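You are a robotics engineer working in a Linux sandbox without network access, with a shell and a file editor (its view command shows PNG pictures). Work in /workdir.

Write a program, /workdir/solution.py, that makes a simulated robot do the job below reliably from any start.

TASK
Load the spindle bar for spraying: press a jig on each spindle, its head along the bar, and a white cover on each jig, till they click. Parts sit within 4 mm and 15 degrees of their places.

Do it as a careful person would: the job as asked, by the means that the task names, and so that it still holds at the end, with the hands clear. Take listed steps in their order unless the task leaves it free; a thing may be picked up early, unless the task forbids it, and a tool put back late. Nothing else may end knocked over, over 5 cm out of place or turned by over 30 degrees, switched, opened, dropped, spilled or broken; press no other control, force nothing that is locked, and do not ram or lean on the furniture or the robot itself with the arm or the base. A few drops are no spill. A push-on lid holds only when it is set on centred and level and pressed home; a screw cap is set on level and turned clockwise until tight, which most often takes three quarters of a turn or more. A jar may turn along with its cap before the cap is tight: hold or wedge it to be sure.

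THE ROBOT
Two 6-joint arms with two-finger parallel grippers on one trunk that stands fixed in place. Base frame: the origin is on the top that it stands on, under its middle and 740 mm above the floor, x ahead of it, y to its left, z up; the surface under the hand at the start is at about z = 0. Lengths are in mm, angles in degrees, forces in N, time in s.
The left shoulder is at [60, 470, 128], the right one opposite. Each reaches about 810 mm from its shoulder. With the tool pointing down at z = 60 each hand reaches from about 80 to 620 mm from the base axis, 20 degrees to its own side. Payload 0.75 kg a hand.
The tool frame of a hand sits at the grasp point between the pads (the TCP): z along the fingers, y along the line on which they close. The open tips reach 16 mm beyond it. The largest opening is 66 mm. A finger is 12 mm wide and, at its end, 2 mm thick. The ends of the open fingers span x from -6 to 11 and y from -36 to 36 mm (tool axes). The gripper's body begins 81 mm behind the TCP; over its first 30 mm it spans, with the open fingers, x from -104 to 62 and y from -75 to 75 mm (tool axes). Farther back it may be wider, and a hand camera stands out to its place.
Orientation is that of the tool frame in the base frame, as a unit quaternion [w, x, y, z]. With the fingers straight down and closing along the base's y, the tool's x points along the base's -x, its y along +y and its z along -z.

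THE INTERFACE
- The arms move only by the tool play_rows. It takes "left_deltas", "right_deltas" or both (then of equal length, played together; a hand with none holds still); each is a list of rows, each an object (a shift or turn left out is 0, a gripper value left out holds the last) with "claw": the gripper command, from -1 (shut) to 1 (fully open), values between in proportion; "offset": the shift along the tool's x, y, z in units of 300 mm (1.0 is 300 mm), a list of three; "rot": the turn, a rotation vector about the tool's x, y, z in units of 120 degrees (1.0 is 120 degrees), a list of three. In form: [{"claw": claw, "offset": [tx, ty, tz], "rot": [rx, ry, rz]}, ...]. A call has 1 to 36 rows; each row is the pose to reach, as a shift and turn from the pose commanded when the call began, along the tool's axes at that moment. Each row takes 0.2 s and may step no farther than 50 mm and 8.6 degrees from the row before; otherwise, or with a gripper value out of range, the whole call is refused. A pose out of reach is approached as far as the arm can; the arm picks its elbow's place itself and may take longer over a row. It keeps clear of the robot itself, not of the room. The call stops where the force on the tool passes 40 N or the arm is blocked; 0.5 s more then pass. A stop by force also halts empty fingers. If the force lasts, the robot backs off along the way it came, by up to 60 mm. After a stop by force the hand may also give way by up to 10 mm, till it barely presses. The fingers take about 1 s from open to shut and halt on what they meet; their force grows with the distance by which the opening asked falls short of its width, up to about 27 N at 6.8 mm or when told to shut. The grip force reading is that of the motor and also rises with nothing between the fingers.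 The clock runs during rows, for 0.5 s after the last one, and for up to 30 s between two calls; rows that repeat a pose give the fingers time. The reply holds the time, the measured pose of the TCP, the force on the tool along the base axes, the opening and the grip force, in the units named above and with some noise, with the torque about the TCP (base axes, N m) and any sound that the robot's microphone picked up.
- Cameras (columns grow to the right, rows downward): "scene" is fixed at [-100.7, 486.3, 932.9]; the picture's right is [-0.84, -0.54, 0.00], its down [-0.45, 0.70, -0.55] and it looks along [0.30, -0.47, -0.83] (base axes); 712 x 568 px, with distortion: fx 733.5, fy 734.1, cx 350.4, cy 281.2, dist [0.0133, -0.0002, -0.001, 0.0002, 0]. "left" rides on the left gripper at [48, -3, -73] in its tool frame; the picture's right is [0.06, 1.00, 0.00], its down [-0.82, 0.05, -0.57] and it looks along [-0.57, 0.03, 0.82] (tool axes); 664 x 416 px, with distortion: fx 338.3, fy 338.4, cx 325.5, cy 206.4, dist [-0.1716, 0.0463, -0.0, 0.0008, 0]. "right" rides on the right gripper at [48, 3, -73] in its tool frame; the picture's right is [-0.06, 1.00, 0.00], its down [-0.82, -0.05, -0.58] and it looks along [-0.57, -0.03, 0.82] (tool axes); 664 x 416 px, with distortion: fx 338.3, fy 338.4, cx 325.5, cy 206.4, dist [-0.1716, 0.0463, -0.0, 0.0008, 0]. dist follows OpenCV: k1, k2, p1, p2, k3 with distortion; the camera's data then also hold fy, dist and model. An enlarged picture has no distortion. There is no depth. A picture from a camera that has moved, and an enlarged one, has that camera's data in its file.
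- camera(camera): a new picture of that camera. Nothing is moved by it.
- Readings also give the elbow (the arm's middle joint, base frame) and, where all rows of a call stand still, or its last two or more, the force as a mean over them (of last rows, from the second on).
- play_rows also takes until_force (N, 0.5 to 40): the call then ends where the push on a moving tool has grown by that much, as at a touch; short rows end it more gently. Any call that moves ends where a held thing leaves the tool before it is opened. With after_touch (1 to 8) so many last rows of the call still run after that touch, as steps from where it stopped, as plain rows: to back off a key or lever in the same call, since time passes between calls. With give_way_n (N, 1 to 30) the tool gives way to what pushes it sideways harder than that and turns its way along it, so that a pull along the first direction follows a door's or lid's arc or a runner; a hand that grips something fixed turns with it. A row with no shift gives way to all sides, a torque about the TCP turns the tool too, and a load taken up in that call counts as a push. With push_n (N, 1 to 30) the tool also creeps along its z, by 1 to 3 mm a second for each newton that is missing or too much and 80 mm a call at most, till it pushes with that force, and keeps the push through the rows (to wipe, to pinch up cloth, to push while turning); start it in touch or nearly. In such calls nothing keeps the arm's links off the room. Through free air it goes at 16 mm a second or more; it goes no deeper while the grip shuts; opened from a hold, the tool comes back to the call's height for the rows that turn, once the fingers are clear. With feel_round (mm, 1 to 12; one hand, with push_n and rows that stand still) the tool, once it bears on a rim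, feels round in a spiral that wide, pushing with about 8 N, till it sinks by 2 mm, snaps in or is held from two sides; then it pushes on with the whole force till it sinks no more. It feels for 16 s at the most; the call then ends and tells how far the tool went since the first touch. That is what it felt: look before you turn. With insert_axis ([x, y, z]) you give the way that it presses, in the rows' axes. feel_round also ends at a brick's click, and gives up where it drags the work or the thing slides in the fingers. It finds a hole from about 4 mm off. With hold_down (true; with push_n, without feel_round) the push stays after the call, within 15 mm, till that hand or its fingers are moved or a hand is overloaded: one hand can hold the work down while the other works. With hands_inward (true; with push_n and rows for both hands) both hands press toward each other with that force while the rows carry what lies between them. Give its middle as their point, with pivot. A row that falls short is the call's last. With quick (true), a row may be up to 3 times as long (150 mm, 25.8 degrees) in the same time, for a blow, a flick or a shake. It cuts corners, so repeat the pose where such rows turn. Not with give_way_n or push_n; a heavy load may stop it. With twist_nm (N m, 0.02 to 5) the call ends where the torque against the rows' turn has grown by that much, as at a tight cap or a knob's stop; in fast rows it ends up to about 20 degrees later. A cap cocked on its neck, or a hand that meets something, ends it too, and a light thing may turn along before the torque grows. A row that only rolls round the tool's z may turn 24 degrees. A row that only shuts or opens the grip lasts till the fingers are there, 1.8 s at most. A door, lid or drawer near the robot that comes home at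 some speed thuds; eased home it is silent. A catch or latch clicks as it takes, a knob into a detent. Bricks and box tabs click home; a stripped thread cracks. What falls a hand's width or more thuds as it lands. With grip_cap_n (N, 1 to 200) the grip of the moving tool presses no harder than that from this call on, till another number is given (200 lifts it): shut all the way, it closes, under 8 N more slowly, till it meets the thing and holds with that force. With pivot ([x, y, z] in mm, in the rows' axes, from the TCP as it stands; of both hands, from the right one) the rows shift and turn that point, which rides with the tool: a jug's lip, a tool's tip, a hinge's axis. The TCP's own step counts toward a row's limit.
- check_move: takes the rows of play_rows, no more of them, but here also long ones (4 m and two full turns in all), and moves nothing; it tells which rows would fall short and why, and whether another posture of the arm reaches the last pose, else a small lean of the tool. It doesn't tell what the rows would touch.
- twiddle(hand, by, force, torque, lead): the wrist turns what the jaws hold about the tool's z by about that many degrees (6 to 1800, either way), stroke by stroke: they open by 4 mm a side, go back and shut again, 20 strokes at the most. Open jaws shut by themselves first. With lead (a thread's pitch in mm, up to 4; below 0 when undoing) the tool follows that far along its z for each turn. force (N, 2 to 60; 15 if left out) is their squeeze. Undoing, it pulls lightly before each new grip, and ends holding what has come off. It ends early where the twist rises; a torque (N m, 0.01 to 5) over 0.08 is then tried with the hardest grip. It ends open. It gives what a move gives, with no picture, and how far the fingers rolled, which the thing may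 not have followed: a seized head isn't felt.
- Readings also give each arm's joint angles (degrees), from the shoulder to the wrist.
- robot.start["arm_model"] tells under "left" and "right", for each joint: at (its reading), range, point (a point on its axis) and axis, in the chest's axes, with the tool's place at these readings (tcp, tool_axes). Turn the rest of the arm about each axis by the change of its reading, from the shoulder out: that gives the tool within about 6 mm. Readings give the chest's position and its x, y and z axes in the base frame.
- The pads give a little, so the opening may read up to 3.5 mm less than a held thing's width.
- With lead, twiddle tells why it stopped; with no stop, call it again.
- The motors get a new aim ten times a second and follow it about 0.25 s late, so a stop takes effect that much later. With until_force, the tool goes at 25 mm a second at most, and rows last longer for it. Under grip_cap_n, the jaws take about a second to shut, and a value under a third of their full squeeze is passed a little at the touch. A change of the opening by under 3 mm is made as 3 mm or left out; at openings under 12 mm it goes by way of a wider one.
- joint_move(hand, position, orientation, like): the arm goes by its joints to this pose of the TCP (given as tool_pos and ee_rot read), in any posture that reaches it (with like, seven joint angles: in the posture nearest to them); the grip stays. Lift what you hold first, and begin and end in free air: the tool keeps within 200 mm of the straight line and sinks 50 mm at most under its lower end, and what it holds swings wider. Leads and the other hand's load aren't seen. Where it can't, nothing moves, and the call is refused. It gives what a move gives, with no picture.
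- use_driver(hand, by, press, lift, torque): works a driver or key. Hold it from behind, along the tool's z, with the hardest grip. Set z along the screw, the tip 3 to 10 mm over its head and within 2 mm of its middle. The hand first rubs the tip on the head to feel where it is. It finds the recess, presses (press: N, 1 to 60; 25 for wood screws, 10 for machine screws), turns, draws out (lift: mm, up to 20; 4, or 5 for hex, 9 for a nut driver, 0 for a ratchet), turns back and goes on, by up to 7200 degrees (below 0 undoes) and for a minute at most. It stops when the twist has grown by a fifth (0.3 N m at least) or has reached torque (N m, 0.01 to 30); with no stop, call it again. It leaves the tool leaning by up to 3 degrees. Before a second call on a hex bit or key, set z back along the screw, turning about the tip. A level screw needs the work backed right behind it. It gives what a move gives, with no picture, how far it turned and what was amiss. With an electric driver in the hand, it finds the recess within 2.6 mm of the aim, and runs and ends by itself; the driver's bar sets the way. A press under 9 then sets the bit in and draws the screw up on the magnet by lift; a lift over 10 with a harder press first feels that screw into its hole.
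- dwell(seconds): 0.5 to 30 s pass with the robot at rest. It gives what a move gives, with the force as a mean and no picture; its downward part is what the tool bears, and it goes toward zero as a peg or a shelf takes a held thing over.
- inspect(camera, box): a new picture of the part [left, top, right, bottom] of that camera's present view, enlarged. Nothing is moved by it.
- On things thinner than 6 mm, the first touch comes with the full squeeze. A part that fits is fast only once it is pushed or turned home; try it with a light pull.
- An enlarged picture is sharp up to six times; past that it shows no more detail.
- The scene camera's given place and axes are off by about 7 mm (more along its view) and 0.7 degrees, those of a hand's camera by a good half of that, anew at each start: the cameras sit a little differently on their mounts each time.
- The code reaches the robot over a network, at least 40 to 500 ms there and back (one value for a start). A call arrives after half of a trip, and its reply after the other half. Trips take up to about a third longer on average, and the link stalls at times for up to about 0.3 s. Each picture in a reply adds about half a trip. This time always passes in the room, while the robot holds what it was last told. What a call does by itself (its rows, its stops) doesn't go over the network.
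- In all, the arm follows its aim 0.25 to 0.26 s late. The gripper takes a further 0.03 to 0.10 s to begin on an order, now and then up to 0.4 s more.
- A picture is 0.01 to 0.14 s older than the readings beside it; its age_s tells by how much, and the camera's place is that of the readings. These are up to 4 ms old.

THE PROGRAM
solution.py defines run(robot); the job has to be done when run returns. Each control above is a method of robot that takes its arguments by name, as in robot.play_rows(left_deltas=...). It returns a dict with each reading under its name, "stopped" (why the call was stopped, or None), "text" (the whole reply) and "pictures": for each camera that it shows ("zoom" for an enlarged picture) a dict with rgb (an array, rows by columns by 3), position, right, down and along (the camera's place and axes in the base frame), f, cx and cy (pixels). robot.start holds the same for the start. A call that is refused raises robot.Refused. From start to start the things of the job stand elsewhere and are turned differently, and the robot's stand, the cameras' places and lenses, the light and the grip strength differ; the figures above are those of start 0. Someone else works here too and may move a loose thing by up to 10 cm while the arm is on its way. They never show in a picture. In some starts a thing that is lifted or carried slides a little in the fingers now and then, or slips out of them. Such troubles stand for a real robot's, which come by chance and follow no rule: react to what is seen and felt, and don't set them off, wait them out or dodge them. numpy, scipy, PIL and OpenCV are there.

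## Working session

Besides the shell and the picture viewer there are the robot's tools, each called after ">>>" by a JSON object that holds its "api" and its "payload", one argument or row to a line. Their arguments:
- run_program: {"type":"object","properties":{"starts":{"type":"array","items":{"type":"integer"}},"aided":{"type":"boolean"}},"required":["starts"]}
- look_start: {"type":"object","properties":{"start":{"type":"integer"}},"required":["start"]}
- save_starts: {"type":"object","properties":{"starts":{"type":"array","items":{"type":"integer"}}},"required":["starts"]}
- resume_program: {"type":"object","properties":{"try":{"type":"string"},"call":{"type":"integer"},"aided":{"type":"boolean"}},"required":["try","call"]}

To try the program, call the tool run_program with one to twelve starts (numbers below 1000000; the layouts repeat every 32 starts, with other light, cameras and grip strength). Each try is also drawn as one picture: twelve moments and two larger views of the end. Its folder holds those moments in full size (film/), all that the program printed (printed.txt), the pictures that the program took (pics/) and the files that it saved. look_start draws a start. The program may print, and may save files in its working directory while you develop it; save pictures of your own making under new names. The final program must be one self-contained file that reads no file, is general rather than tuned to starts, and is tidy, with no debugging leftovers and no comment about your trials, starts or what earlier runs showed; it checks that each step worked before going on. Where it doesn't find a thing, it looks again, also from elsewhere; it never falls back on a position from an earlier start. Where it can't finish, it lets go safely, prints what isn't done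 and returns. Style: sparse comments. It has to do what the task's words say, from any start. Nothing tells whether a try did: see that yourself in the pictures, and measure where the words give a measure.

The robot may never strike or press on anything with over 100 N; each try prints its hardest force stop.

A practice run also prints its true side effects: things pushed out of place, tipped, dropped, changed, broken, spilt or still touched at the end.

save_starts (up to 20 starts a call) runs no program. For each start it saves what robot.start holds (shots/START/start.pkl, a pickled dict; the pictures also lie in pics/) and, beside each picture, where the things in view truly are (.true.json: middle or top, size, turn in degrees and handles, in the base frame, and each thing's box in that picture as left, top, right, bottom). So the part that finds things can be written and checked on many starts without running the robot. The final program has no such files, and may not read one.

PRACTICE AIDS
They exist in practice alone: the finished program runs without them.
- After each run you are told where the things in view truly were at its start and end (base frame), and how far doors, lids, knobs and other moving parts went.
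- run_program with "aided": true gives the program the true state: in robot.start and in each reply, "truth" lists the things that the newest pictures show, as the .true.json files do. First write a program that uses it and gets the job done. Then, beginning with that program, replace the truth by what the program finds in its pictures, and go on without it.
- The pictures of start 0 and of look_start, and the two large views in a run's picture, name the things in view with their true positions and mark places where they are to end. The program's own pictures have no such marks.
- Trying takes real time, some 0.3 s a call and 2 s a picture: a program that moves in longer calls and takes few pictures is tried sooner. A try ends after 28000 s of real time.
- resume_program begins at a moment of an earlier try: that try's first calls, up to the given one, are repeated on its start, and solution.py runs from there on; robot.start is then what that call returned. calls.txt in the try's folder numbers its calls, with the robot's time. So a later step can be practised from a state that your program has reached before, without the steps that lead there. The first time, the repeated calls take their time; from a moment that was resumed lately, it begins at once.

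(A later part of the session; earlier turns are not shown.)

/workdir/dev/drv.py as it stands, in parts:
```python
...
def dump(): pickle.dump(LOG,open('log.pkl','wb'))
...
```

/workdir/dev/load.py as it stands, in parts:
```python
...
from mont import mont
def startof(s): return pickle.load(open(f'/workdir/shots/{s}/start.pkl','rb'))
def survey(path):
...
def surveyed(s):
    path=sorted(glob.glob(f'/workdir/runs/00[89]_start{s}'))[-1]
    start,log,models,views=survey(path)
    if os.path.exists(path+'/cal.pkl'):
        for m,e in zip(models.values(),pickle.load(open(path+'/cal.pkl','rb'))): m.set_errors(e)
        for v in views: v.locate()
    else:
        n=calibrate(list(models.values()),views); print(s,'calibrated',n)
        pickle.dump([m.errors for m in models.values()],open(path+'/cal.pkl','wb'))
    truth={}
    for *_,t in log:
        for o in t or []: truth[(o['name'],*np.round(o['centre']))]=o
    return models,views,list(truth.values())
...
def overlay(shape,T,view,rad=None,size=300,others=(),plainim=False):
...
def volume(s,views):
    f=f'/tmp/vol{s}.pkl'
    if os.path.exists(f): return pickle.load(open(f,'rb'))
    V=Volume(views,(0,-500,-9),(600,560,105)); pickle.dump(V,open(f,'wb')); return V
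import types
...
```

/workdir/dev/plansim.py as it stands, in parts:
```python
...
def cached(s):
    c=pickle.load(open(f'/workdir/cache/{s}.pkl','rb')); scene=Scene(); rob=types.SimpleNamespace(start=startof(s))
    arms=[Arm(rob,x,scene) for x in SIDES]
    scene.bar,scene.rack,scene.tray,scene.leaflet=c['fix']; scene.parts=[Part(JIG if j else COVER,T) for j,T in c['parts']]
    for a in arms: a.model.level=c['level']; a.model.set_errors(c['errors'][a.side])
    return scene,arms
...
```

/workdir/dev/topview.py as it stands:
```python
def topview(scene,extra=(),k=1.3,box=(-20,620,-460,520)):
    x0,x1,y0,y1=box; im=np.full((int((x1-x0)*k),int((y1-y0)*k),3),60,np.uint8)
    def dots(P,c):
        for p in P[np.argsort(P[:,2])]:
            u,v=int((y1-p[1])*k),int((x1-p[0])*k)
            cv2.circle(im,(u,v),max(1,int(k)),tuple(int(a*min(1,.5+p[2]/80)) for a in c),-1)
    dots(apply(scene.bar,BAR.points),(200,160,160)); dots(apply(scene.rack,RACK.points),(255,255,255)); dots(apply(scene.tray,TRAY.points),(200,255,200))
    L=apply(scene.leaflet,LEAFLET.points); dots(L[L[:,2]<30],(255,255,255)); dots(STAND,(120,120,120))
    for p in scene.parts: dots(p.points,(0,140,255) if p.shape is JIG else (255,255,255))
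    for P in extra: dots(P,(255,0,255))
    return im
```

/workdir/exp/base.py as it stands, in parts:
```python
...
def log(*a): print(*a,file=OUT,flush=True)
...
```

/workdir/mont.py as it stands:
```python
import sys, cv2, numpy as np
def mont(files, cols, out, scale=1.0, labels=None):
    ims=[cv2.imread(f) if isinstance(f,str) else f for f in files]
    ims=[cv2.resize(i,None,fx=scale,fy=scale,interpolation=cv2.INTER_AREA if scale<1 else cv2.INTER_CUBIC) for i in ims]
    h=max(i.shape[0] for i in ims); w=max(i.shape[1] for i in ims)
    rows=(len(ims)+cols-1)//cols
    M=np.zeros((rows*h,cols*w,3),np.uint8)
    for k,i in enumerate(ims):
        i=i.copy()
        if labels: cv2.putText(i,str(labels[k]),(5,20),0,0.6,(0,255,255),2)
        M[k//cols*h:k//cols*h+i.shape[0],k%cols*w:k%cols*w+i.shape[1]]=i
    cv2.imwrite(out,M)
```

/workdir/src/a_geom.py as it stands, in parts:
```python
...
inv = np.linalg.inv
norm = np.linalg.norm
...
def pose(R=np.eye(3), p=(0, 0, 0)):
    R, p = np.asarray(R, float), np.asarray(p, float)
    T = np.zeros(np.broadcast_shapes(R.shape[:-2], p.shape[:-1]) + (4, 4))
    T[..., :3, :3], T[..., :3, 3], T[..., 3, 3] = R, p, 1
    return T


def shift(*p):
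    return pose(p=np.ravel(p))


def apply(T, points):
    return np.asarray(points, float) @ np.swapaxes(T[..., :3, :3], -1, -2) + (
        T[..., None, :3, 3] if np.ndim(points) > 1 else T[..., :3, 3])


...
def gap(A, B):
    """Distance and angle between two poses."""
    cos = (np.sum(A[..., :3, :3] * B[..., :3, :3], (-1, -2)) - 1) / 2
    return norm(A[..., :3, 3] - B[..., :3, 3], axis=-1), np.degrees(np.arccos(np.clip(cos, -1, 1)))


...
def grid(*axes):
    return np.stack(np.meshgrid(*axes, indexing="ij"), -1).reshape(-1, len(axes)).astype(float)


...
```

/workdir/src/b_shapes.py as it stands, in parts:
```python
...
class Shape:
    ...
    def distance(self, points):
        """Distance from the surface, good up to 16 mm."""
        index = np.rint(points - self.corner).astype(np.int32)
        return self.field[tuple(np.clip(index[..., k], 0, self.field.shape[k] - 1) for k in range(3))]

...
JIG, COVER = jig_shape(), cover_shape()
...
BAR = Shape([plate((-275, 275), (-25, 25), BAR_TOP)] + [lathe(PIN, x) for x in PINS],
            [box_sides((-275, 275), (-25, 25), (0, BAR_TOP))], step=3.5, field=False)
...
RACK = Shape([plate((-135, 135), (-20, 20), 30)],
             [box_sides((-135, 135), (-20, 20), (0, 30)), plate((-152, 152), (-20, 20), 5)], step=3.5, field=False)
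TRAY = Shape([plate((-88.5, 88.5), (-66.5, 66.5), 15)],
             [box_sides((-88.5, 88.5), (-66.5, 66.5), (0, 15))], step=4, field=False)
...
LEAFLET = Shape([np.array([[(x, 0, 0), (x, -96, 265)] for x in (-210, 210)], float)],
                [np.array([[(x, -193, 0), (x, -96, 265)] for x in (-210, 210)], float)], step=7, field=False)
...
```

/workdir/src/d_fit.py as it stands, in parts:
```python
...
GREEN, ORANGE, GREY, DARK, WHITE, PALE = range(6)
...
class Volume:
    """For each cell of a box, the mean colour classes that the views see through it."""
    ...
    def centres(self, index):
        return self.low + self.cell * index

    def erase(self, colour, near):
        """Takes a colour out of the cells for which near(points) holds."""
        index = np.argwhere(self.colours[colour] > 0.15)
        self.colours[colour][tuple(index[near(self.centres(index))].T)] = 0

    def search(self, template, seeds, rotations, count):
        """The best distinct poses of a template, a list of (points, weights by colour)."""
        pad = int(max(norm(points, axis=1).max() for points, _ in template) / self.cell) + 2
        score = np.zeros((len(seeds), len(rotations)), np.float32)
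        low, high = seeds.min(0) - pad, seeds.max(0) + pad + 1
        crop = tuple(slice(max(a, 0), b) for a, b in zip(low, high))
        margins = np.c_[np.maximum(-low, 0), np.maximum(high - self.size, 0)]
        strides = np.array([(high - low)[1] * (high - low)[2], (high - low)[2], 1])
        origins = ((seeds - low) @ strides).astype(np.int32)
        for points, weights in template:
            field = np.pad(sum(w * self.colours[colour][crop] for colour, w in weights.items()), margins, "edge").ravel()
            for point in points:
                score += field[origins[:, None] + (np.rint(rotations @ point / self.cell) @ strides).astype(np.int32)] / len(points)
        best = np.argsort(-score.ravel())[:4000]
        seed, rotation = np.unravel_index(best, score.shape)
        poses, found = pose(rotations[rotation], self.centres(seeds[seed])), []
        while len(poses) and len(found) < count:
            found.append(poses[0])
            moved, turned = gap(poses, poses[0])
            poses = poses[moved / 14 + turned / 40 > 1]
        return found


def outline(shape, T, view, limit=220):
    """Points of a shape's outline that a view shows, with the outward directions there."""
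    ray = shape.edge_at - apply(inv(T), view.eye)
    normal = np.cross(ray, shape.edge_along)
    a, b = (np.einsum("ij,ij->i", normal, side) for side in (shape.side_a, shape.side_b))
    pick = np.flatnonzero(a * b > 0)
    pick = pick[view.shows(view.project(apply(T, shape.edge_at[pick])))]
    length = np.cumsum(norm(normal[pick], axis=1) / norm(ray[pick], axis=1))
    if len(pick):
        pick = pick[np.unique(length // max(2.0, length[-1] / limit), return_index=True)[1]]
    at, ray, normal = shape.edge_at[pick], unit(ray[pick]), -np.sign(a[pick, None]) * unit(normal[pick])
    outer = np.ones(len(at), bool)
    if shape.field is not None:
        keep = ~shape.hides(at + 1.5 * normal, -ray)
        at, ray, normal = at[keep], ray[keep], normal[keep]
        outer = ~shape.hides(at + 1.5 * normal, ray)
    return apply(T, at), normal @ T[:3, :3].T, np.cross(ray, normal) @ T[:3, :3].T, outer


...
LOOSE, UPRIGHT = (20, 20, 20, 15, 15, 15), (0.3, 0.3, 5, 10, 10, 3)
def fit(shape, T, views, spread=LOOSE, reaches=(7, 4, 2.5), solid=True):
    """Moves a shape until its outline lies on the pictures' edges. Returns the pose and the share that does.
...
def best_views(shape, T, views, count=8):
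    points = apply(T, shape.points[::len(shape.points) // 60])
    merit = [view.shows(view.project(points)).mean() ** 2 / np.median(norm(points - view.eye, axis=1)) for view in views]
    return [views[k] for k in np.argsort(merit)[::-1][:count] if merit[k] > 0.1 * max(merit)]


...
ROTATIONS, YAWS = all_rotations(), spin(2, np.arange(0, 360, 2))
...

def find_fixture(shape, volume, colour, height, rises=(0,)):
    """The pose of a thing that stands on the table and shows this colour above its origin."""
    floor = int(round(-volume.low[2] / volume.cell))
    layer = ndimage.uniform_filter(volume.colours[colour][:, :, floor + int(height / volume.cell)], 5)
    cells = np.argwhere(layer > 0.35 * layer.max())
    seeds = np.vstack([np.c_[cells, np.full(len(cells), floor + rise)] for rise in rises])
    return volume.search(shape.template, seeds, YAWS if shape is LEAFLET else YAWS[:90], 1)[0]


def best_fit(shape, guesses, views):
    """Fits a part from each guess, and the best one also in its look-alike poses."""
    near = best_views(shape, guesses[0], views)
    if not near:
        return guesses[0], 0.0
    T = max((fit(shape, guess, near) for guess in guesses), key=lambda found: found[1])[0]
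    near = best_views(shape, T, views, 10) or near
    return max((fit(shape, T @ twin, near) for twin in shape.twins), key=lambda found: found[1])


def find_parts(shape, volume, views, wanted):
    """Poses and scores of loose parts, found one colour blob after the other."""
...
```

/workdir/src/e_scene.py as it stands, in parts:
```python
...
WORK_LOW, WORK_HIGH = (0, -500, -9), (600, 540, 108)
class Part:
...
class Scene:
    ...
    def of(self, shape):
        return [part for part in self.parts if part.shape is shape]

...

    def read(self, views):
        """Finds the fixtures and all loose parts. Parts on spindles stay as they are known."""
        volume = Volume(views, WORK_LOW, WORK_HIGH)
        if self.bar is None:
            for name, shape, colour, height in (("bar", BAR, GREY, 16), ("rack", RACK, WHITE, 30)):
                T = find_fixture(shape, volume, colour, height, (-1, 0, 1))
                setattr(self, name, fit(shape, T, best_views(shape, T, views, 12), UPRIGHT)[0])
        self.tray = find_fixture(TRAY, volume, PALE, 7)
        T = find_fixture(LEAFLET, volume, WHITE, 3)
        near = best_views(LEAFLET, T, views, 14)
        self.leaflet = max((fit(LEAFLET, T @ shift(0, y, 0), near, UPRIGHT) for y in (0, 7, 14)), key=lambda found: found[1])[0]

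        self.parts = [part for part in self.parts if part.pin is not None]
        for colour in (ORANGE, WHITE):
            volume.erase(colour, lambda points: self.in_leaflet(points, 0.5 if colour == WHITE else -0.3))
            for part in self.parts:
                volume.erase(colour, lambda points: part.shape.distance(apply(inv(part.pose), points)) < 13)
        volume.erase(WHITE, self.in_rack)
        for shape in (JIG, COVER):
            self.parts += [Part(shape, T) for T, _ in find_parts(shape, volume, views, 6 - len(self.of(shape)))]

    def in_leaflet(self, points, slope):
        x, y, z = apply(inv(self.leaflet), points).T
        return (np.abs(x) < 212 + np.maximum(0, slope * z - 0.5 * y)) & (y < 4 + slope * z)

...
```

```bash
cd /workdir && ls runs/016_start6/pics | head -8; cat runs/016_start6/pics/$(ls runs/016_start6/pics | grep json | tail -1); python - <<'E'
import json
d=json.load(open('/workdir/shots/4/pics/000_scene.true.json'))
for o in d['things']: print({k:v for k,v in o.items() if k!='box'})
E
ls -la --time-style=full-iso runs/016_start*/log.txt runs/016_start*/cache.pkl | head -30
```

```text
000_left.json
000_left.png
000_right.json
000_right.png
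000_scene.json
000_scene.png
009_left.json
009_left.png
{"position": [219.1, -467.4, 388.5], "right": [0.0552, 0.9984, 0.0105], "down": [0.704, -0.0464, 0.7087], "along": [0.708, -0.0317, -0.7054], "f": 338.3, "cx": 325.5, "cy": 206.4, "fy": 338.4, "dist": [-0.1716, 0.0463, -0.0, 0.0008, 0], "model": "radial", "age_s": 0.074}{'name': 'clean jig', 'centre': [409.0, 169.0, 47.0], 'size': [66.0, 20.0, 100.0], 'yaw': -92.0, 'tilt': 155, 'foot_top_z': [-2.0, 96.0]}
{'name': 'clean jig', 'centre': [106.0, 164.0, 9.0], 'size': [66.0, 20.0, 100.0], 'yaw': 119.0, 'tilt': 86, 'foot_top_z': [-5.0, 24.0]}
{'name': 'clean jig', 'centre': [112.0, 137.0, 11.0], 'size': [66.0, 20.0, 100.0], 'yaw': -153.0, 'tilt': 91, 'foot_top_z': [0.0, 23.0]}
{'name': 'clean jig', 'centre': [205.0, 134.0, 19.0], 'size': [66.0, 20.0, 100.0], 'yaw': 173.0, 'tilt': 75, 'foot_top_z': [-21.0, 58.0]}
{'name': 'clean jig', 'centre': [144.0, -9.0, 8.0], 'size': [66.0, 20.0, 100.0], 'yaw': 91.0, 'tilt': 87, 'foot_top_z': [-4.0, 21.0]}
{'name': 'clean jig', 'centre': [443.0, 365.0, 8.0], 'size': [66.0, 20.0, 100.0], 'yaw': -64.0, 'tilt': 87, 'foot_top_z': [-4.0, 21.0]}
{'name': 'bare cover', 'centre': [319.0, 80.0, 12.0], 'size': [72.0, 25.0, 31.0], 'yaw': -168.0, 'tilt': 90, 'foot_top_z': [0.0, 25.0]}
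{'name': 'bare cover', 'centre': [360.0, -303.0, 12.0], 'size': [72.0, 25.0, 31.0], 'yaw': -35.0, 'tilt': 90, 'foot_top_z': [0.0, 25.0]}
{'name': 'bare cover', 'centre': [69.0, -222.0, 12.0], 'size': [72.0, 25.0, 31.0], 'yaw': 110.0, 'tilt': 90, 'foot_top_z': [0.0, 25.0]}
{'name': 'bare cover', 'centre': [113.0, -100.0, 12.0], 'size': [72.0, 25.0, 31.0], 'yaw': 119.0, 'tilt': 90, 'foot_top_z': [0.0, 25.0]}
{'name': 'bare cover', 'centre': [291.0, -21.0, 12.0], 'size': [72.0, 25.0, 31.0], 'yaw': -96.0, 'tilt': 90, 'foot_top_z': [0.0, 25.0]}
{'name': 'bare cover', 'centre': [155.0, -291.0, 12.0], 'size': [72.0, 25.0, 31.0], 'yaw': -64.0, 'tilt': 90, 'foot_top_z': [0.0, 25.0]}
{'name': 'leaflet', 'centre': [522.0, -35.0, 133.0], 'size': [420.0, 193.0, 265.0], 'yaw': -92.0, 'tilt': 0, 'foot_top_z': [0.0, 265.0]}
{'name': 'supply blister tray', 'centre': [235.0, -170.0, 8.0], 'size': [177.0, 133.0, 15.0], 'yaw': -90.0, 'tilt': 0, 'foot_top_z': [0.0, 15.0]}
-rw-r--r-- 1 agent agent    0 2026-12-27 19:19:56.548064348 +0000 runs/016_start10/log.txt
-rw-r--r-- 1 agent agent 3352 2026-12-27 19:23:59.325424095 +0000 runs/016_start11/cache.pkl
-rw-r--r-- 1 agent agent  425 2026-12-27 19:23:59.280073220 +0000 runs/016_start11/log.txt
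-rw-r--r-- 1 agent agent 3352 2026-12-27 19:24:00.084440920 +0000 runs/016_start12/cache.pkl
-rw-r--r-- 1 agent agent  422 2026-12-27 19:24:00.044073248 +0000 runs/016_start12/log.txt
-rw-r--r-- 1 agent agent 3352 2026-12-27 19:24:12.253989294 +0000 runs/016_start15/cache.pkl
-rw-r--r-- 1 agent agent  425 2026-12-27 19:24:12.240073694 +0000 runs/016_start15/log.txt
-rw-r--r-- 1 agent agent 3352 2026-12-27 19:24:12.415713035 +0000 runs/016_start16/cache.pkl
-rw-r--r-- 1 agent agent  422 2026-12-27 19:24:12.404073700 +0000 runs/016_start16/log.txt
-rw-r--r-- 1 agent agent 3352 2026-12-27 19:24:07.580384693 +0000 runs/016_start17/cache.pkl
-rw-r--r-- 1 agent agent  425 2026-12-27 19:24:07.552073522 +0000 runs/016_start17/log.txt
-rw-r--r-- 1 agent agent 3352 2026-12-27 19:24:05.169546826 +0000 runs/016_start18/cache.pkl
-rw-r--r-- 1 agent agent  423 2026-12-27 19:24:05.128073434 +0000 runs/016_start18/log.txt
-rw-r--r-- 1 agent agent 3352 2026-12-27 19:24:11.206416457 +0000 runs/016_start3/cache.pkl
-rw-r--r-- 1 agent agent  423 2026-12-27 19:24:11.176073655 +0000 runs/016_start3/log.txt
-rw-r--r-- 1 agent agent 3026 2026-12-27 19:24:24.994064795 +0000 runs/016_start4/cache.pkl
-rw-r--r-- 1 agent agent  358 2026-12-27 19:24:24.980074159 +0000 runs/016_start4/log.txt
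-rw-r--r-- 1 agent agent    0 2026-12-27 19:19:56.508064347 +0000 runs/016_start6/log.txt
-rw-r--r-- 1 agent agent 3352 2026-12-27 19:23:55.597357827 +0000 runs/016_start9/cache.pkl
-rw-r--r-- 1 agent agent  422 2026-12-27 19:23:55.548073084 +0000 runs/016_start9/log.txt
```

```bash
cd /workdir && cat > dev/pcheck.py <<'E'
exec(open('/workdir/dev/load.py').read())
def truth(s):
    T={}
    for f in glob.glob(f'/workdir/shots/{s}/pics/*.true.json'):
        for o in json.load(open(f))['things']: T[(o['name'],*o['centre'])]=o
    return list(T.values())
def compare(s,parts):
    out=[]
    for name,shape in (('clean jig',JIG),('bare cover',COVER)):
        tr=[o for o in truth(s) if o['name']==name]; P=[T for j,T in parts if j==(shape is JIG)]
        C=np.array([apply(T,[0,0,50] if shape is JIG else [0,0,0]) for T in P]); t=np.array([o['centre'] for o in tr])
        D=C[:,None]-t[None]; k=norm(D,axis=2).argmin(0); d=D[k,np.arange(len(t))]; off=np.median(d,0)
        e=norm(d-off,axis=1); tilt=np.array([np.degrees(np.arccos(P[i][2,2])) for i in k])-[o['tilt'] for o in tr]
        out.append(f"{len(P)}/{len(t)} off{off.round().astype(int)} e{e.round().astype(int)} t{tilt.round().astype(int)}")
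    return ' | '.join(out)
if __name__=='__main__':
  for s in range(32):
    if os.path.exists(f'cache/{s}.pkl'): print(s,compare(s,pickle.load(open(f'cache/{s}.pkl','rb'))['parts']))
E
python dev/pcheck.py
```

```text
0 6/6 off[-2  1  0] e[1 1 0 0 1 1] t[-1  0  0  0  0  0] | 6/6 off[-1  1  1] e[1 0 1 0 1 1] t[-2  0 -2 -1  0  1]
1 6/6 off[-6 -1  0] e[1 1 1 1 0 1] t[0 0 0 2 0 0] | 6/6 off[-4 -1  0] e[1 1 1 0 1 1] t[-1  2  0  0 -2  2]
2 6/6 off[-5 -4  0] e[1 2 2 3 2 1] t[ 0 -1 -1  0  0  0] | 6/6 off[-8 -2  1] e[2 1 2 2 1 2] t[-2 -1 -1  2 -1  1]
3 6/6 off[2 1 0] e[1 2 0 1 0 1] t[0 0 0 0 0 0] | 6/6 off[4 0 0] e[1 2 1 1 1 1] t[ 0  0 -1 -1 -1  0]
4 4/6 off[ 2 -3  0] e[204  28   1   1   1   2] t[-68   6   1   0   1   0] | 6/6 off[ 1 -3  1] e[0 2 1 1 0 1] t[-3 -3  0  0 -2 -2]
5 6/6 off[-3  0  0] e[1 1 1 0 1 1] t[ 1  0 -1 -1  0  0] | 6/6 off[-2  0  0] e[1 1 1 0 0 0] t[ 0 -3  0 -1  0 -2]
7 6/6 off[0 1 1] e[0 0 1 0 1 0] t[0 0 0 0 0 0] | 6/6 off[1 1 1] e[1 1 1 0 1 1] t[ 0  0 -2 -2 -1 -3]
8 6/6 off[1 1 0] e[2 1 1 1 1 1] t[0 0 0 0 0 0] | 6/6 off[0 1 1] e[1 2 0 0 1 1] t[-3 -1  0 -2 -2 -1]
9 6/5 off[-3  0  1] e[1 1 0 2 1] t[-1  0  1 -1  1] | 6/6 off[-5  0  0] e[1 1 2 1 1 1] t[-1 -1  1 -2 -1 -2]
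11 6/6 off[-4 -2  0] e[1 1 2 3 4 2] t[0 0 0 0 0 0] | 6/6 off[-5 -3  1] e[4 3 2 0 1 1] t[-1 -1 -1 -1 21 -1]
12 6/6 off[-4 -2  0] e[0 1 0 1 1 1] t[ 0 -1 -1  0 -1  0] | 6/6 off[-4 -3  1] e[2 1 3 1 1 1] t[28 -3 36 -3 -1  0]
13 6/6 off[2 3 0] e[1 2 1 2 1 2] t[-1  0  0  0  0  1] | 6/6 off[4 3 0] e[1 1 1 1 1 2] t[-1  0  0  0  0 24]
14 6/6 off[2 0 0] e[0 0 1 2 0 0] t[ 0  0 -1  3  0  0] | 6/6 off[2 0 0] e[0 0 0 0 0 1] t[-2 -2 -2  1  0 -2]
15 6/6 off[-1 -1  0] e[1 1 1 0 0 1] t[0 0 1 0 0 0] | 6/6 off[-1 -1  0] e[0 0 0 1 0 0] t[-1 -1 -1 -1 -2 -1]
16 6/6 off[ 0 -1  1] e[1 1 1 1 3 1] t[-1  0  1  0 -1  0] | 6/6 off[ 3 -1  1] e[3 1 1 2 1 0] t[35  2 -2  1 -1 -2]
17 6/6 off[0 1 0] e[0 1 1 1 1 1] t[0 0 0 0 0 0] | 6/5 off[1 0 1] e[0 0 1 0 1] t[-1  0 -2 -1 -2]
18 6/6 off[3 0 0] e[0 1 1 1 1 1] t[ 0  1  0 -1  0  0] | 6/6 off[4 0 1] e[1 1 0 0 1 0] t[-1  0 -1 -1  0 -1]
19 6/6 off[2 1 0] e[1 1 1 1 1 1] t[0 1 0 0 0 0] | 6/6 off[3 0 0] e[1 1 1 2 1 1] t[ 0 -1  0 -1  0  1]
20 6/6 off[2 7 0] e[2 0 2 2 0 2] t[ 0  0  0 -1  0  1] | 6/6 off[4 5 1] e[0 1 1 1 3 2] t[ 0 -1  0 -1  0  1]
21 6/6 off[-4  0  1] e[1 0 1 1 2 0] t[ 0  0  0 -1  0 -1] | 6/6 off[-4  0  1] e[1 1 2 0 1 0] t[-1 -3 24  0 -2 -2]
22 3/6 off[-104    2    0] e[104 192 232 181 110 110] t[ 0 35  0 25  1  1] | 5/6 off[3 3 1] e[  5   0   3   5 102   1] t[-1 -1  0 -1  0 -1]
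23 6/6 off[ 1 -1  0] e[1 0 1 0 1 2] t[0 0 0 0 0 0] | 6/6 off[ 1 -1  0] e[1 1 0 1 1 0] t[ 1 -1 -1  0 -1 -1]
24 6/6 off[ 3 -1  0] e[1 1 0 0 0 1] t[ 0  0  1 -1  0 -1] | 6/6 off[ 3 -1  0] e[1 1 1 1 0 1] t[-1 -2 -3 -1 -2  4]
25 6/6 off[8 0 0] e[1 3 2 3 3 1] t[-1 -1 -1  0  0  0] | 6/6 off[ 5 -2  1] e[1 3 3 2 2 3] t[-2 -2 -2 32 -3 -1]
26 6/6 off[2 1 0] e[1 1 1 0 1 1] t[ 0 -1  0 -1  0  0] | 6/6 off[2 1 1] e[0 1 0 1 0 1] t[-1  0 -2 -1 -1 -2]
27 6/5 off[ 2 -5  0] e[3 2 1 2 3] t[ 0  0 -1  0  0] | 6/6 off[-2 -4  0] e[2 2 3 2 1 3] t[-2 -2  0 -2  0 -1]
28 6/6 off[ 3 -3  1] e[2 1 1 1 1 1] t[-1  0 -1  1  0  1] | 6/5 off[ 3 -2  1] e[1 1 1 2 0] t[-1 -1 -3 36  0]
29 6/6 off[ 0 -1  0] e[1 0 0 1 1 1] t[ 1 -1  0 -2  0  0] | 6/6 off[ 1 -1  1] e[0 1 1 3 2 1] t[ 0 -1 -1 55 18 18]
30 6/6 off[-1  3  0] e[2 1 1 2 0 1] t[ 0  0  0  0 -1  0] | 6/6 off[2 3 0] e[2 1 2 1 2 1] t[37  0  0 -1  0 -1]
31 6/6 off[ 8 -4  0] e[1 2 1 1 2 2] t[ 0  0 -1 -1  0  0] | 6/6 off[ 6 -3  0] e[1 2 3 1 0 2] t[-3 -1 -1 26  0 -2]
```

```bash
cd /workdir && cat > t.py <<'E'
exec(open('/workdir/dev/plansim.py').read().split("if __name__")[0]); exec(open('/workdir/dev/topview.py').read())
ims=[]
for s in (4,22):
    sc,arms=cached(s); im=topview(sc,k=0.9); p=cv2.imread(f'shots/{s}/pics/000_scene.png'); p=cv2.resize(p,None,fx=im.shape[0]/p.shape[0],fy=im.shape[0]/p.shape[0]); ims.append(np.hstack([im,p]))
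    for a in arms: print(a.model.errors)
cv2.imwrite('v/a.jpg',np.vstack(ims))
for o in json.load(open('/workdir/shots/22/pics/000_scene.true.json'))['things']: print(o['name'],o['centre'],o['yaw'],o['tilt'])
E
python t.py
```

```text
[ 2.36  0.32 -0.16 -6.69  0.6   0.22 -0.05 -0.29  0.   -2.66  4.61  3.03 -0.23 -0.12  1.49  2.57  0.98  0.   -0.2  -0.26]
[-0.16  0.07  0.05  0.2  -0.88 -3.27 -0.1  -0.11 -0.03 -5.72 -4.14  3.8   0.07  0.12 -1.49 -2.57 -0.98  0.16 -0.17 -0.09]
[ 1.91 -0.01  0.12 -2.93  2.34 -0.96 -0.27  0.39 -0.01  1.3   2.05 -0.55 -0.08  0.1   1.25  2.97  0.68 -0.17 -0.09 -0.2 ]
[-0.07  0.31 -0.02  3.01 -3.59  1.8  -0.17  0.02  0.02  0.2  -0.59 -3.56 -0.03 -0.1  -1.25 -2.97 -0.68  0.22 -0.11 -0.43]
clean jig [144.0, 163.0, 8.0] -60.0 87
clean jig [415.0, 253.0, 35.0] 48.0 52
clean jig [352.0, 370.0, 8.0] 175.0 87
clean jig [419.0, 109.0, 29.0] 73.0 62
clean jig [122.0, -126.0, 8.0] 62.0 87
clean jig [382.0, -203.0, 8.0] -1.0 87
bare cover [251.0, 217.0, 12.0] 104.0 90
bare cover [197.0, -11.0, 12.0] -83.0 90
bare cover [381.0, -63.0, 12.0] 105.0 90
bare cover [295.0, -282.0, 12.0] 8.0 90
bare cover [351.0, 38.0, 12.0] -85.0 90
bare cover [232.0, 33.0, 12.0] -49.0 90
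supply blister tray [285.0, -120.0, 8.0] -90.0 0
leaflet [572.0, 114.0, 133.0] -94.0 0
```

View /workdir/v/a.jpg

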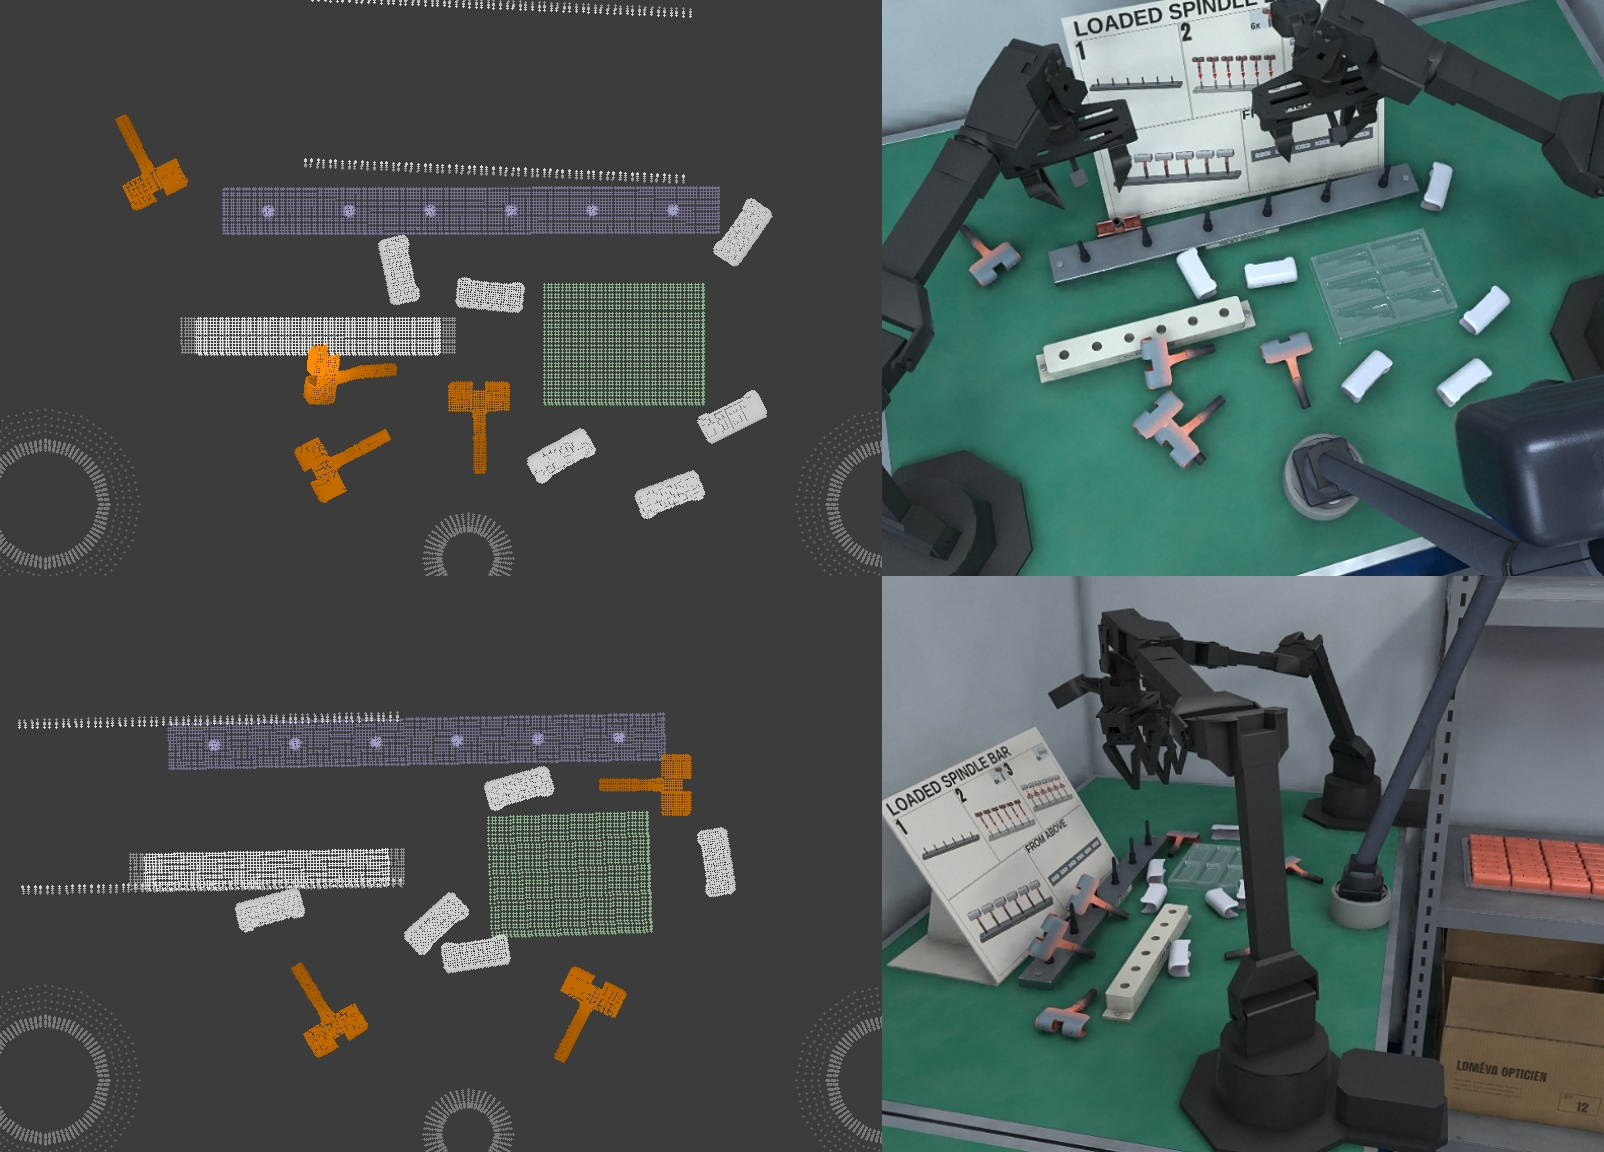

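```bash
cd /workdir && cat > t.py <<'E'
exec(open('/workdir/dev/pcheck.py').read().split("if __name__")[0])
for s in range(32):
    tr=truth(s); c=pickle.load(open(f'cache/{s}.pkl','rb')) if os.path.exists(f'cache/{s}.pkl') else None
    L=[o for o in tr if o['name']=='leaflet'][0]; tray=[o for o in tr if 'tray' in o['name']]
    odd=[(o['name'][-3:],*map(int,o['centre']),o['tilt']) for o in tr if (o['name']=='clean jig' and not(84<o['tilt']<93 and o['centre'][2]<12)) or (o['name']=='bare cover' and (o['tilt']!=90 or o['centre'][2]!=12))]
    e=''
    if c:
        bar,rack,tr_,lf=c['fix']; e=f"bar{bar[:2,3].round()} lf err{(apply(lf,[0,-96.5,0])[:2]-L['centre'][:2]).round()} tray err{(tr_[:2,3]-tray[0]['centre'][:2]).round() if tray else None}"
    print(s,L['centre'][:2],L['yaw'],e,odd)
E
python t.py
```

```text
0 [587.0, 70.0] -87.0 bar[433.  51.] lf err[-2.  6.] tray err[-3.  1.] [('jig', 265, 39, 12, 93), ('ver', 243, -161, 20, 0)]
1 [599.0, -10.0] -92.0 bar[430.  49.] lf err[-4.  7.] tray err[-6.  1.] [('jig', 435, 311, 19, 103), ('jig', 365, 166, 15, 80), ('ver', 327, -161, 20, 0), ('ver', 243, -161, 20, 0)]
2 [588.0, 62.0] -86.0 bar[429.  46.] lf err[-6. -6.] tray err[-11.   1.] [('jig', 434, 204, 30, 99), ('jig', 441, 358, 50, 180), ('jig', 375, 124, 15, 79), ('ver', 335, -194, 20, 0), ('ver', 293, -197, 20, 0)]
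3 [566.0, -70.0] -90.0 bar[387.   2.] lf err[5. 2.] tray err[2. 0.] []
4 [522.0, -35.0] -92.0 bar[386.  -3.] lf err[0. 2.] tray err[ 2. -3.] [('jig', 409, 169, 47, 155), ('jig', 205, 134, 19, 75)]
5 [549.0, -49.0] -96.0 bar[382.   0.] lf err[-1.  1.] tray err[-4.  3.] [('jig', 317, 159, 15, 83), ('jig', 114, 244, 28, 119)]
6 [577.0, 90.0] -89.0  [('ver', 281, -208, 20, 0)]
7 [563.0, -56.0] -90.0 bar[435.   1.] lf err[ 3. -4.] tray err[0. 0.] [('ver', 299, -8, 15, 90)]
8 [582.0, 85.0] -97.0 bar[436.  50.] lf err[1. 1.] tray err[-3. -2.] [('jig', 402, 285, 50, 0), ('jig', 382, 148, 18, 77)]
9 [579.0, 107.0] -96.0 bar[430.  49.] lf err[-3. -1.] tray err[-6.  1.] [('ver', 285, -79, 20, 0)]
10 [547.0, 14.0] -85.0  [('jig', 298, 255, 30, 90), ('jig', 320, 164, 15, 80)]
11 [537.0, 16.0] -87.0 bar[381.  -5.] lf err[-2. -7.] tray err[-7. -3.] [('jig', 459, -121, 44, 146), ('ver', 193, -129, 20, 0)]
12 [600.0, -28.0] -85.0 bar[431.  47.] lf err[-4. -3.] tray err[ -6. -11.] [('ver', 327, -79, 20, 0), ('ver', 285, -79, 20, 0)]Traceback (most recent call last):
  File "/workdir/t.py", line 4, in <module>
    L=[o for o in tr if o['name']=='leaflet'][0]; tray=[o for o in tr if 'tray' in o['name']]
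      ~~~~~~~~~~~~~~~~~~~~~~~~~~~~~~~~~~~~~~~^^^
IndexError: list index out of range
```

```bash
cd /workdir && sed -i "s/L=\[o for o in tr if o\['name'\]=='leaflet'\]\[0\]/L=([o for o in tr if o['name']=='leaflet']+[dict(centre=[0,0,0],yaw=None)])[0]/; s/for s in range(32)/for s in range(13,32)/" t.py && python t.py
```

```text
13 [0, 0] None bar[438.  54.] lf err[603.  61.] tray err[2. 6.] [('jig', 401, 155, 33, 90), ('ver', 256, -159, 20, 0)]
14 [559.0, 69.0] -92.0 bar[387.   0.] lf err[2. 0.] tray err[2. 0.] [('jig', 245, 60, 55, 0)]
15 [597.0, -22.0] -95.0 bar[433.  48.] lf err[-0. -2.] tray err[-3.  1.] [('jig', 377, 300, 16, 79)]
16 [550.0, 135.0] -92.0 bar[386.  49.] lf err[ 2. -0.] tray err[2. 1.] [('jig', 313, 95, 13, 82), ('jig', 218, 402, 12, 93), ('ver', 277, -79, 20, 0)]
17 [589.0, 58.0] -97.0 bar[435.  51.] lf err[3. 4.] tray err[0. 4.] [('jig', 358, 186, 22, 82)]
18 [595.0, 60.0] -84.0 bar[439.  50.] lf err[3. 9.] tray err[3. 1.] [('jig', 378, 206, 15, 79)]
19 [564.0, -59.0] -88.0 bar[387.   1.] lf err[4. 2.] tray err[2. 3.] [('jig', 236, 110, 40, 90), ('jig', 172, 210, 22, 86)]
20 [582.0, 63.0] -91.0 bar[438.   7.] lf err[3. 9.] tray err[3. 6.] [('jig', 353, 367, 31, 124), ('jig', 310, 362, 12, 93), ('jig', 295, 104, 55, 0), ('ver', 243, -211, 20, 0)]
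21 [0, 0] None bar[381.  -1.] lf err[545. -58.] tray err[-119. -926.] [('jig', 463, 158, 43, 144), ('ver', 235, -129, 20, 0)]
22 [572.0, 114.0] -94.0 bar[436.  57.] lf err[-205.  172.] tray err[3. 7.] [('jig', 415, 253, 35, 52), ('jig', 419, 109, 29, 62)]
23 [580.0, 30.0] -96.0 bar[436.  49.] lf err[ 7. 32.] tray err[ 0. -2.] [('jig', 493, 21, 45, 148), ('ver', 327, -79, 20, 0)]
24 [555.0, 38.0] -95.0 bar[388.  -0.] lf err[2. 1.] tray err[2. 0.] [('jig', 367, 178, 19, 103), ('ver', 193, -210, 20, 0)]
25 [584.0, 52.0] -85.0 bar[441.  48.] lf err[ 6. -5.] tray err[3. 4.] [('jig', 424, 406, 19, 103), ('ver', 285, -160, 20, 0), ('ver', 323, 71, 17, 90)]
26 [610.0, -67.0] -88.0 bar[437.  51.] lf err[ 4. -1.] tray err[0. 1.] [('jig', 397, 258, 18, 76)]
27 [581.0, 59.0] -95.0 bar[435.  43.] lf err[ 0. -3.] tray err[-3. -5.] [('jig', 312, 79, 33, 127), ('ver', 243, -79, 20, 0)]
28 [587.0, 108.0] -89.0 bar[438.  -3.] lf err[ 4. -1.] tray err[ 3. -3.] [('jig', 468, 173, 29, 84), ('ver', 285, -211, 20, 0)]
29 [536.0, -78.0] -89.0 bar[385.  -0.] lf err[-0.  1.] tray err[1. 6.] [('ver', 245, -202, 20, 0), ('ver', 202, -121, 20, 0), ('ver', 203, -202, 20, 0)]
30 [584.0, -74.0] -87.0 bar[435.  54.] lf err[2. 0.] tray err[0. 1.] [('jig', 284, 295, 40, 90), ('ver', 327, -79, 20, 0)]
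31 [532.0, -13.0] -91.0 bar[391.  -4.] lf err[ 7. -4.] tray err[3. 0.] [('jig', 345, 241, 14, 81), ('jig', 319, 372, 19, 104), ('jig', 345, -114, 26, 90), ('ver', 235, -210, 20, 0)]
```

```bash
cd /workdir && python - <<'E'
import pickle,glob,json,cv2,os,numpy as np
for s in (6,10):
    raw=[]
    for f in sorted(glob.glob(f'runs/016_start{s}/pics/*.json')):
        b=os.path.basename(f)
        if b.startswith('000') or 'true' in b: continue
        p=json.load(open(f)); p['rgb']=cv2.imread(f[:-4]+'png')[...,::-1].copy(); raw.append((b[4:-5],p,66.0,None))
    print(s,len(raw)); pickle.dump((pickle.load(open(f'shots/{s}/start.pkl','rb')),raw),open(f'runs/016_start{s}/log.pkl','wb'))
s=open('dev/load.py').read()
s=s.replace("path=sorted(glob.glob(f'/workdir/runs/00[89]_start{s}'))[-1]","path=sorted(glob.glob(f'/workdir/runs/00[89]_start{s}')+glob.glob(f'/workdir/runs/01[67]_start{s}'))[-1]")
s=s.replace("Volume(views,(0,-500,-9),(600,560,105))","Volume(views,WORK_LOW,WORK_HIGH)")
open('dev/load.py','w').write(s)

s=open('src/d_fit.py').read()
old=s[s.index("    def search(self"):s.index("def outline(")]
new='''    def search(self, template, seeds, rotations, count):
        """The best distinct poses of a template, a list of (points, weights by colour)."""
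        pad = int(max(norm(points, axis=1).max() for points, _ in template) / self.cell) + 2
        reach = np.array([pad, pad, pad if len(rotations) > len(YAWS) else 16])
        low, high = seeds.min(0) - reach, seeds.max(0) + reach + 1
        crop = tuple(slice(max(a, 0), b) for a, b in zip(low, high))
        margins = np.c_[np.maximum(-low, 0), np.maximum(high - self.size, 0)]
        strides = np.array([(high - low)[1] * (high - low)[2], (high - low)[2], 1])
        origins = ((seeds - low) @ strides).astype(np.int32)
        score = np.zeros((len(rotations), len(seeds)), np.float32)
        for points, weights in template:
            field = np.pad(sum(w * self.colours[colour][crop] for colour, w in weights.items()), margins, "edge").ravel()
            offsets = (np.rint(points @ rotations.swapaxes(1, 2) / self.cell) @ strides).astype(np.int32)
            for row, offset in zip(score, offsets):
                row += field[offset[:, None] + origins].mean(0)
        sample_size = min(4000, score.size - 1)
        rotation, seed = np.nonzero(score >= np.partition(score.ravel(), -sample_size)[-sample_size])
        order = np.argsort(-score[rotation, seed])
        poses, found = pose(rotations[rotation[order]], self.centres(seeds[seed[order]])), []
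        while len(poses) and len(found) < count:
            found.append(poses[0])
            moved, turned = gap(poses, poses[0])
            poses = poses[moved / 14 + turned / 40 > 1]
        return found


'''
s=s.replace(old,new)
old=s[s.index("def find_fixture("):s.index("def best_fit(")]
new='''def find_fixture(shape, volume, colour, height, rises=(0,), rotations=YAWS[:90], where=None):
    """The pose of a thing that stands on the table and shows this colour above its origin."""
    floor = int(round(-volume.low[2] / volume.cell))
    layer = ndimage.uniform_filter(volume.colours[colour][:, :, floor + int(height / volume.cell)], 5)
    if where is not None:
        layer = layer * where(volume.centres(grid(*map(range, layer.shape), [floor]))).reshape(layer.shape)
    cells = np.argwhere(layer >= max(0.35 * layer.max(), np.quantile(layer, 0.8)))
    seeds = np.vstack([np.c_[cells, np.full(len(cells), floor + rise)] for rise in rises])
    return volume.search(shape.template, seeds, rotations, 1)[0]


'''
s=s.replace(old,new)
open('src/d_fit.py','w').write(s)
E
cat > t.py <<'E'
exec(open('/workdir/dev/load.py').read())
for s in map(int,sys.argv[1:]):
    models,views,_=surveyed(s); V=volume(s,views)
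E
rm -f /tmp/vol*.pkl; df -h /tmp | tail -1; (python t.py $(seq 0 2 31) > /dev/null & python t.py $(seq 1 2 31) >/dev/null; wait); ls /tmp/vol*.pkl | wc -l
```

```text
6 26
10 26
/dev/vda        252G  3.2G   78G   4% /
32
```

```bash
cd /workdir && python - <<'E'
s=open('src/e_scene.py').read()
old=s[s.index("    def read(self, views):"):s.index("    def in_leaflet(")]
new='''    def behind_bar(self, points):
        return apply(inv(self.bar), points)[..., 1] * np.sign(self.bar[0, 1])

    def find_fixtures(self, volume, views):
        if self.bar is None:
            for name, shape, colour, height in (("bar", BAR, GREY, 16), ("rack", RACK, WHITE, 30)):
                T = find_fixture(shape, volume, colour, height, (-1, 0, 1))
                setattr(self, name, fit(shape, T, best_views(shape, T, views, 12), UPRIGHT)[0])
        self.tray = find_fixture(TRAY, volume, PALE, 7, where=lambda points: (self.behind_bar(points) < -60) & (np.abs(points[:, 1]) < 400))
        T = find_fixture(LEAFLET, volume, WHITE, 3, (0,), YAWS[YAWS[:, 0, 1] < -0.8], lambda points: self.behind_bar(points) > 20)
        near = best_views(LEAFLET, T, views, 14)
        guesses = [T @ shift(x, y, 0) for x in (-20, 0, 20) for y in (0, 9)]
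        self.leaflet = max((fit(LEAFLET, guess, near, UPRIGHT) for guess in guesses), key=lambda found: found[1])[0]

    def find_loose_parts(self, volume, views):
        self.parts = [part for part in self.parts if part.pin is not None]
        for colour in (ORANGE, WHITE):
            volume.erase(colour, lambda points: self.in_leaflet(points, 0.5 if colour == WHITE else -0.3))
            for part in self.parts:
                volume.erase(colour, lambda points: part.shape.distance(apply(inv(part.pose), points)) < 13)
        volume.erase(WHITE, self.in_rack)
        for shape in (JIG, COVER):
            self.parts += [Part(shape, T) for T, _ in find_parts(shape, volume, views, 6 - len(self.of(shape)))]

    def read(self, views):
        """Finds the fixtures and all loose parts. Parts on spindles stay as they are known."""
        volume = Volume(views, WORK_LOW, WORK_HIGH)
        self.find_fixtures(volume, views)
        self.find_loose_parts(volume, views)

'''
s=s.replace(old,new)
open('src/e_scene.py','w').write(s)
E
cat > t.py <<'E'
exec(open('/workdir/dev/pcheck.py').read().split("if __name__")[0])
for s in map(int,sys.argv[1:]):
    models,views,_=surveyed(s); V=volume(s,views); sc=Scene(); t=time.time(); sc.find_fixtures(V,views); tr=truth(s)
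    L=[o for o in tr if o['name']=='leaflet']; tray=[o for o in tr if 'tray' in o['name']]
    print(s,f"bar{sc.bar[:3,3].round()} rack{sc.rack[:3,3].round()} lf",(apply(sc.leaflet,[0,-96.5,0])[:2]-(L[0]['centre'][:2] if L else 0)).round(),'tray',(sc.tray[:2,3]-tray[0]['centre'][:2]).round(),round(time.time()-t,1),flush=True)
    pickle.dump((sc.bar,sc.rack,sc.tray,sc.leaflet),open(f'/tmp/fix{s}.pkl','wb'))
E
(python t.py $(seq 0 2 31) > /tmp/a.txt & python t.py $(seq 1 2 31) >/tmp/b.txt; wait); sort -n /tmp/a.txt /tmp/b.txt
```

```text
0 bar[434.  51.  -1.] rack[294. 221.   0.] lf [-2. 15.] tray [-3.  1.] 1.7
1 bar[430.  49.  -1.] rack[289. 219.  -0.] lf [-4.  7.] tray [-6.  1.] 1.4
2 bar[429.  46.   1.] rack[290. 217.   2.] lf [-6. -6.] tray [-11.   1.] 1.6
3 bar[387.   2.   0.] rack[246. 171.   0.] lf [ 3. 28.] tray [2. 0.] 2.5
4 bar[386.  -3.  -1.] rack[246. 167.  -2.] lf [ 1. 14.] tray [ 2. -3.] 2.5
5 bar[382.   0.   5.] rack[242. 170.   4.] lf [-1.  1.] tray [-4.  3.] 2.3
6 bar[437.  53.   1.] rack[296. 222.   1.] lf [0. 3.] tray [2. 1.] 2.1
7 bar[435.   1.   3.] rack[295. 171.   2.] lf [ 3. -4.] tray [0. 0.] 2.4
8 bar[436.  50.  -2.] rack[296. 221.  -1.] lf [1. 1.] tray [-3. -2.] 2.1
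9 bar[430.  49.   3.] rack[291. 220.   2.] lf [-2. -1.] tray [-6.  1.] 2.1
10 bar[387.  48.   2.] rack[248. 218.   1.] lf [ 2. -2.] tray [ 2. -2.] 2.4
11 bar[381.  -5.   1.] rack[242. 166.   1.] lf [-2. -8.] tray [-7. -3.] 2.4
12 bar[431.  47.  -1.] rack[291. 218.  -0.] lf [-4. -3.] tray [ -6. -11.] 1.7
13 bar[438.  53.   6.] rack[297. 223.   4.] lf [603.  61.] tray [2. 6.] 1.7
14 bar[387.   0.  -0.] rack[247. 170.  -1.] lf [2. 0.] tray [2. 0.] 2.2
15 bar[433.  48.   3.] rack[294. 218.   2.] lf [-0. -2.] tray [-3.  1.] 1.4
16 bar[386.  49.  -1.] rack[246. 218.  -1.] lf [2. 0.] tray [2. 1.] 1.6
17 bar[435.  51.   3.] rack[295. 221.   1.] lf [3. 4.] tray [0. 4.] 1.4
18 bar[439.  50.  -2.] rack[299. 220.  -2.] lf [3. 9.] tray [3. 1.] 1.5
19 bar[387.   1.   1.] rack[247. 171.   0.] lf [4. 2.] tray [2. 3.] 1.8
20 bar[438.   7.  -1.] rack[297. 176.  -1.] lf [3. 9.] tray [3. 6.] 1.3
21 bar[381.  -1.  -3.] rack[241. 169.  -2.] lf [545. -58.] tray [-119. -926.] 1.6
22 bar[436.  57.  -2.] rack[293. 224.  -2.] lf [ 8. 20.] tray [3. 7.] 1.3
23 bar[436.  49.   2.] rack[296. 219.   1.] lf [ 5. 10.] tray [ 0. -2.] 1.2
24 bar[388.  -0.   0.] rack[248. 169.   1.] lf [2. 1.] tray [2. 0.] 1.5
25 bar[441.  48.   1.] rack[303. 219.   1.] lf [ 6. -4.] tray [3. 4.] 1.6
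26 bar[437.  51.   3.] rack[296. 221.   2.] lf [ 4. -1.] tray [0. 1.] 1.1
27 bar[435.  43.   1.] rack[297. 215.   0.] lf [1. 7.] tray [-3. -5.] 1.1
28 bar[438.  -3.   1.] rack[298. 167.   1.] lf [  3. -13.] tray [ 3. -3.] 1.3
29 bar[385.  -0.  -0.] rack[245. 169.  -0.] lf [ -0. -17.] tray [1. 6.] 1.8
30 bar[435.  54.  -1.] rack[294. 222.  -0.] lf [ 2. -9.] tray [0. 1.] 1.4
31 bar[391.  -4.   4.] rack[253. 166.   3.] lf [ 7. -4.] tray [3. 0.] 2.1
```

```bash
cd /workdir && cat > t.py <<'E'
exec(open('/workdir/dev/pcheck.py').read().split("if __name__")[0])
print([ (o['name'],o['centre']) for o in truth(21) if 'jig' not in o['name'] and 'cover' not in o['name']], pickle.load(open('/tmp/fix21.pkl','rb'))[2][:3,3])
ims=[]
for s in (4,11,21,23,28,2):
    models,views,_=surveyed(s)
    o=[o for o in truth(s) if o['name']=='clean jig' and o['centre'][0]>400 and o['centre'][2]>25][0]
    T=shift(np.array(o['centre'])-JIG.centre)
    near=best_views(JIG,T,views,5)
    ims+=[overlay(JIG,T,v,rad=95,size=300,plainim=True) for v in near]
cv2.imwrite('v/a.jpg',np.vstack([np.hstack(ims[k:k+5]) for k in range(0,len(ims),5)]))
E
python t.py
```

```text
[('scrap tray', [350.0, 750.0, 15.0]), ('supply blister tray', [235.0, -170.0, 8.0])] [ 231. -176.    0.]
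```

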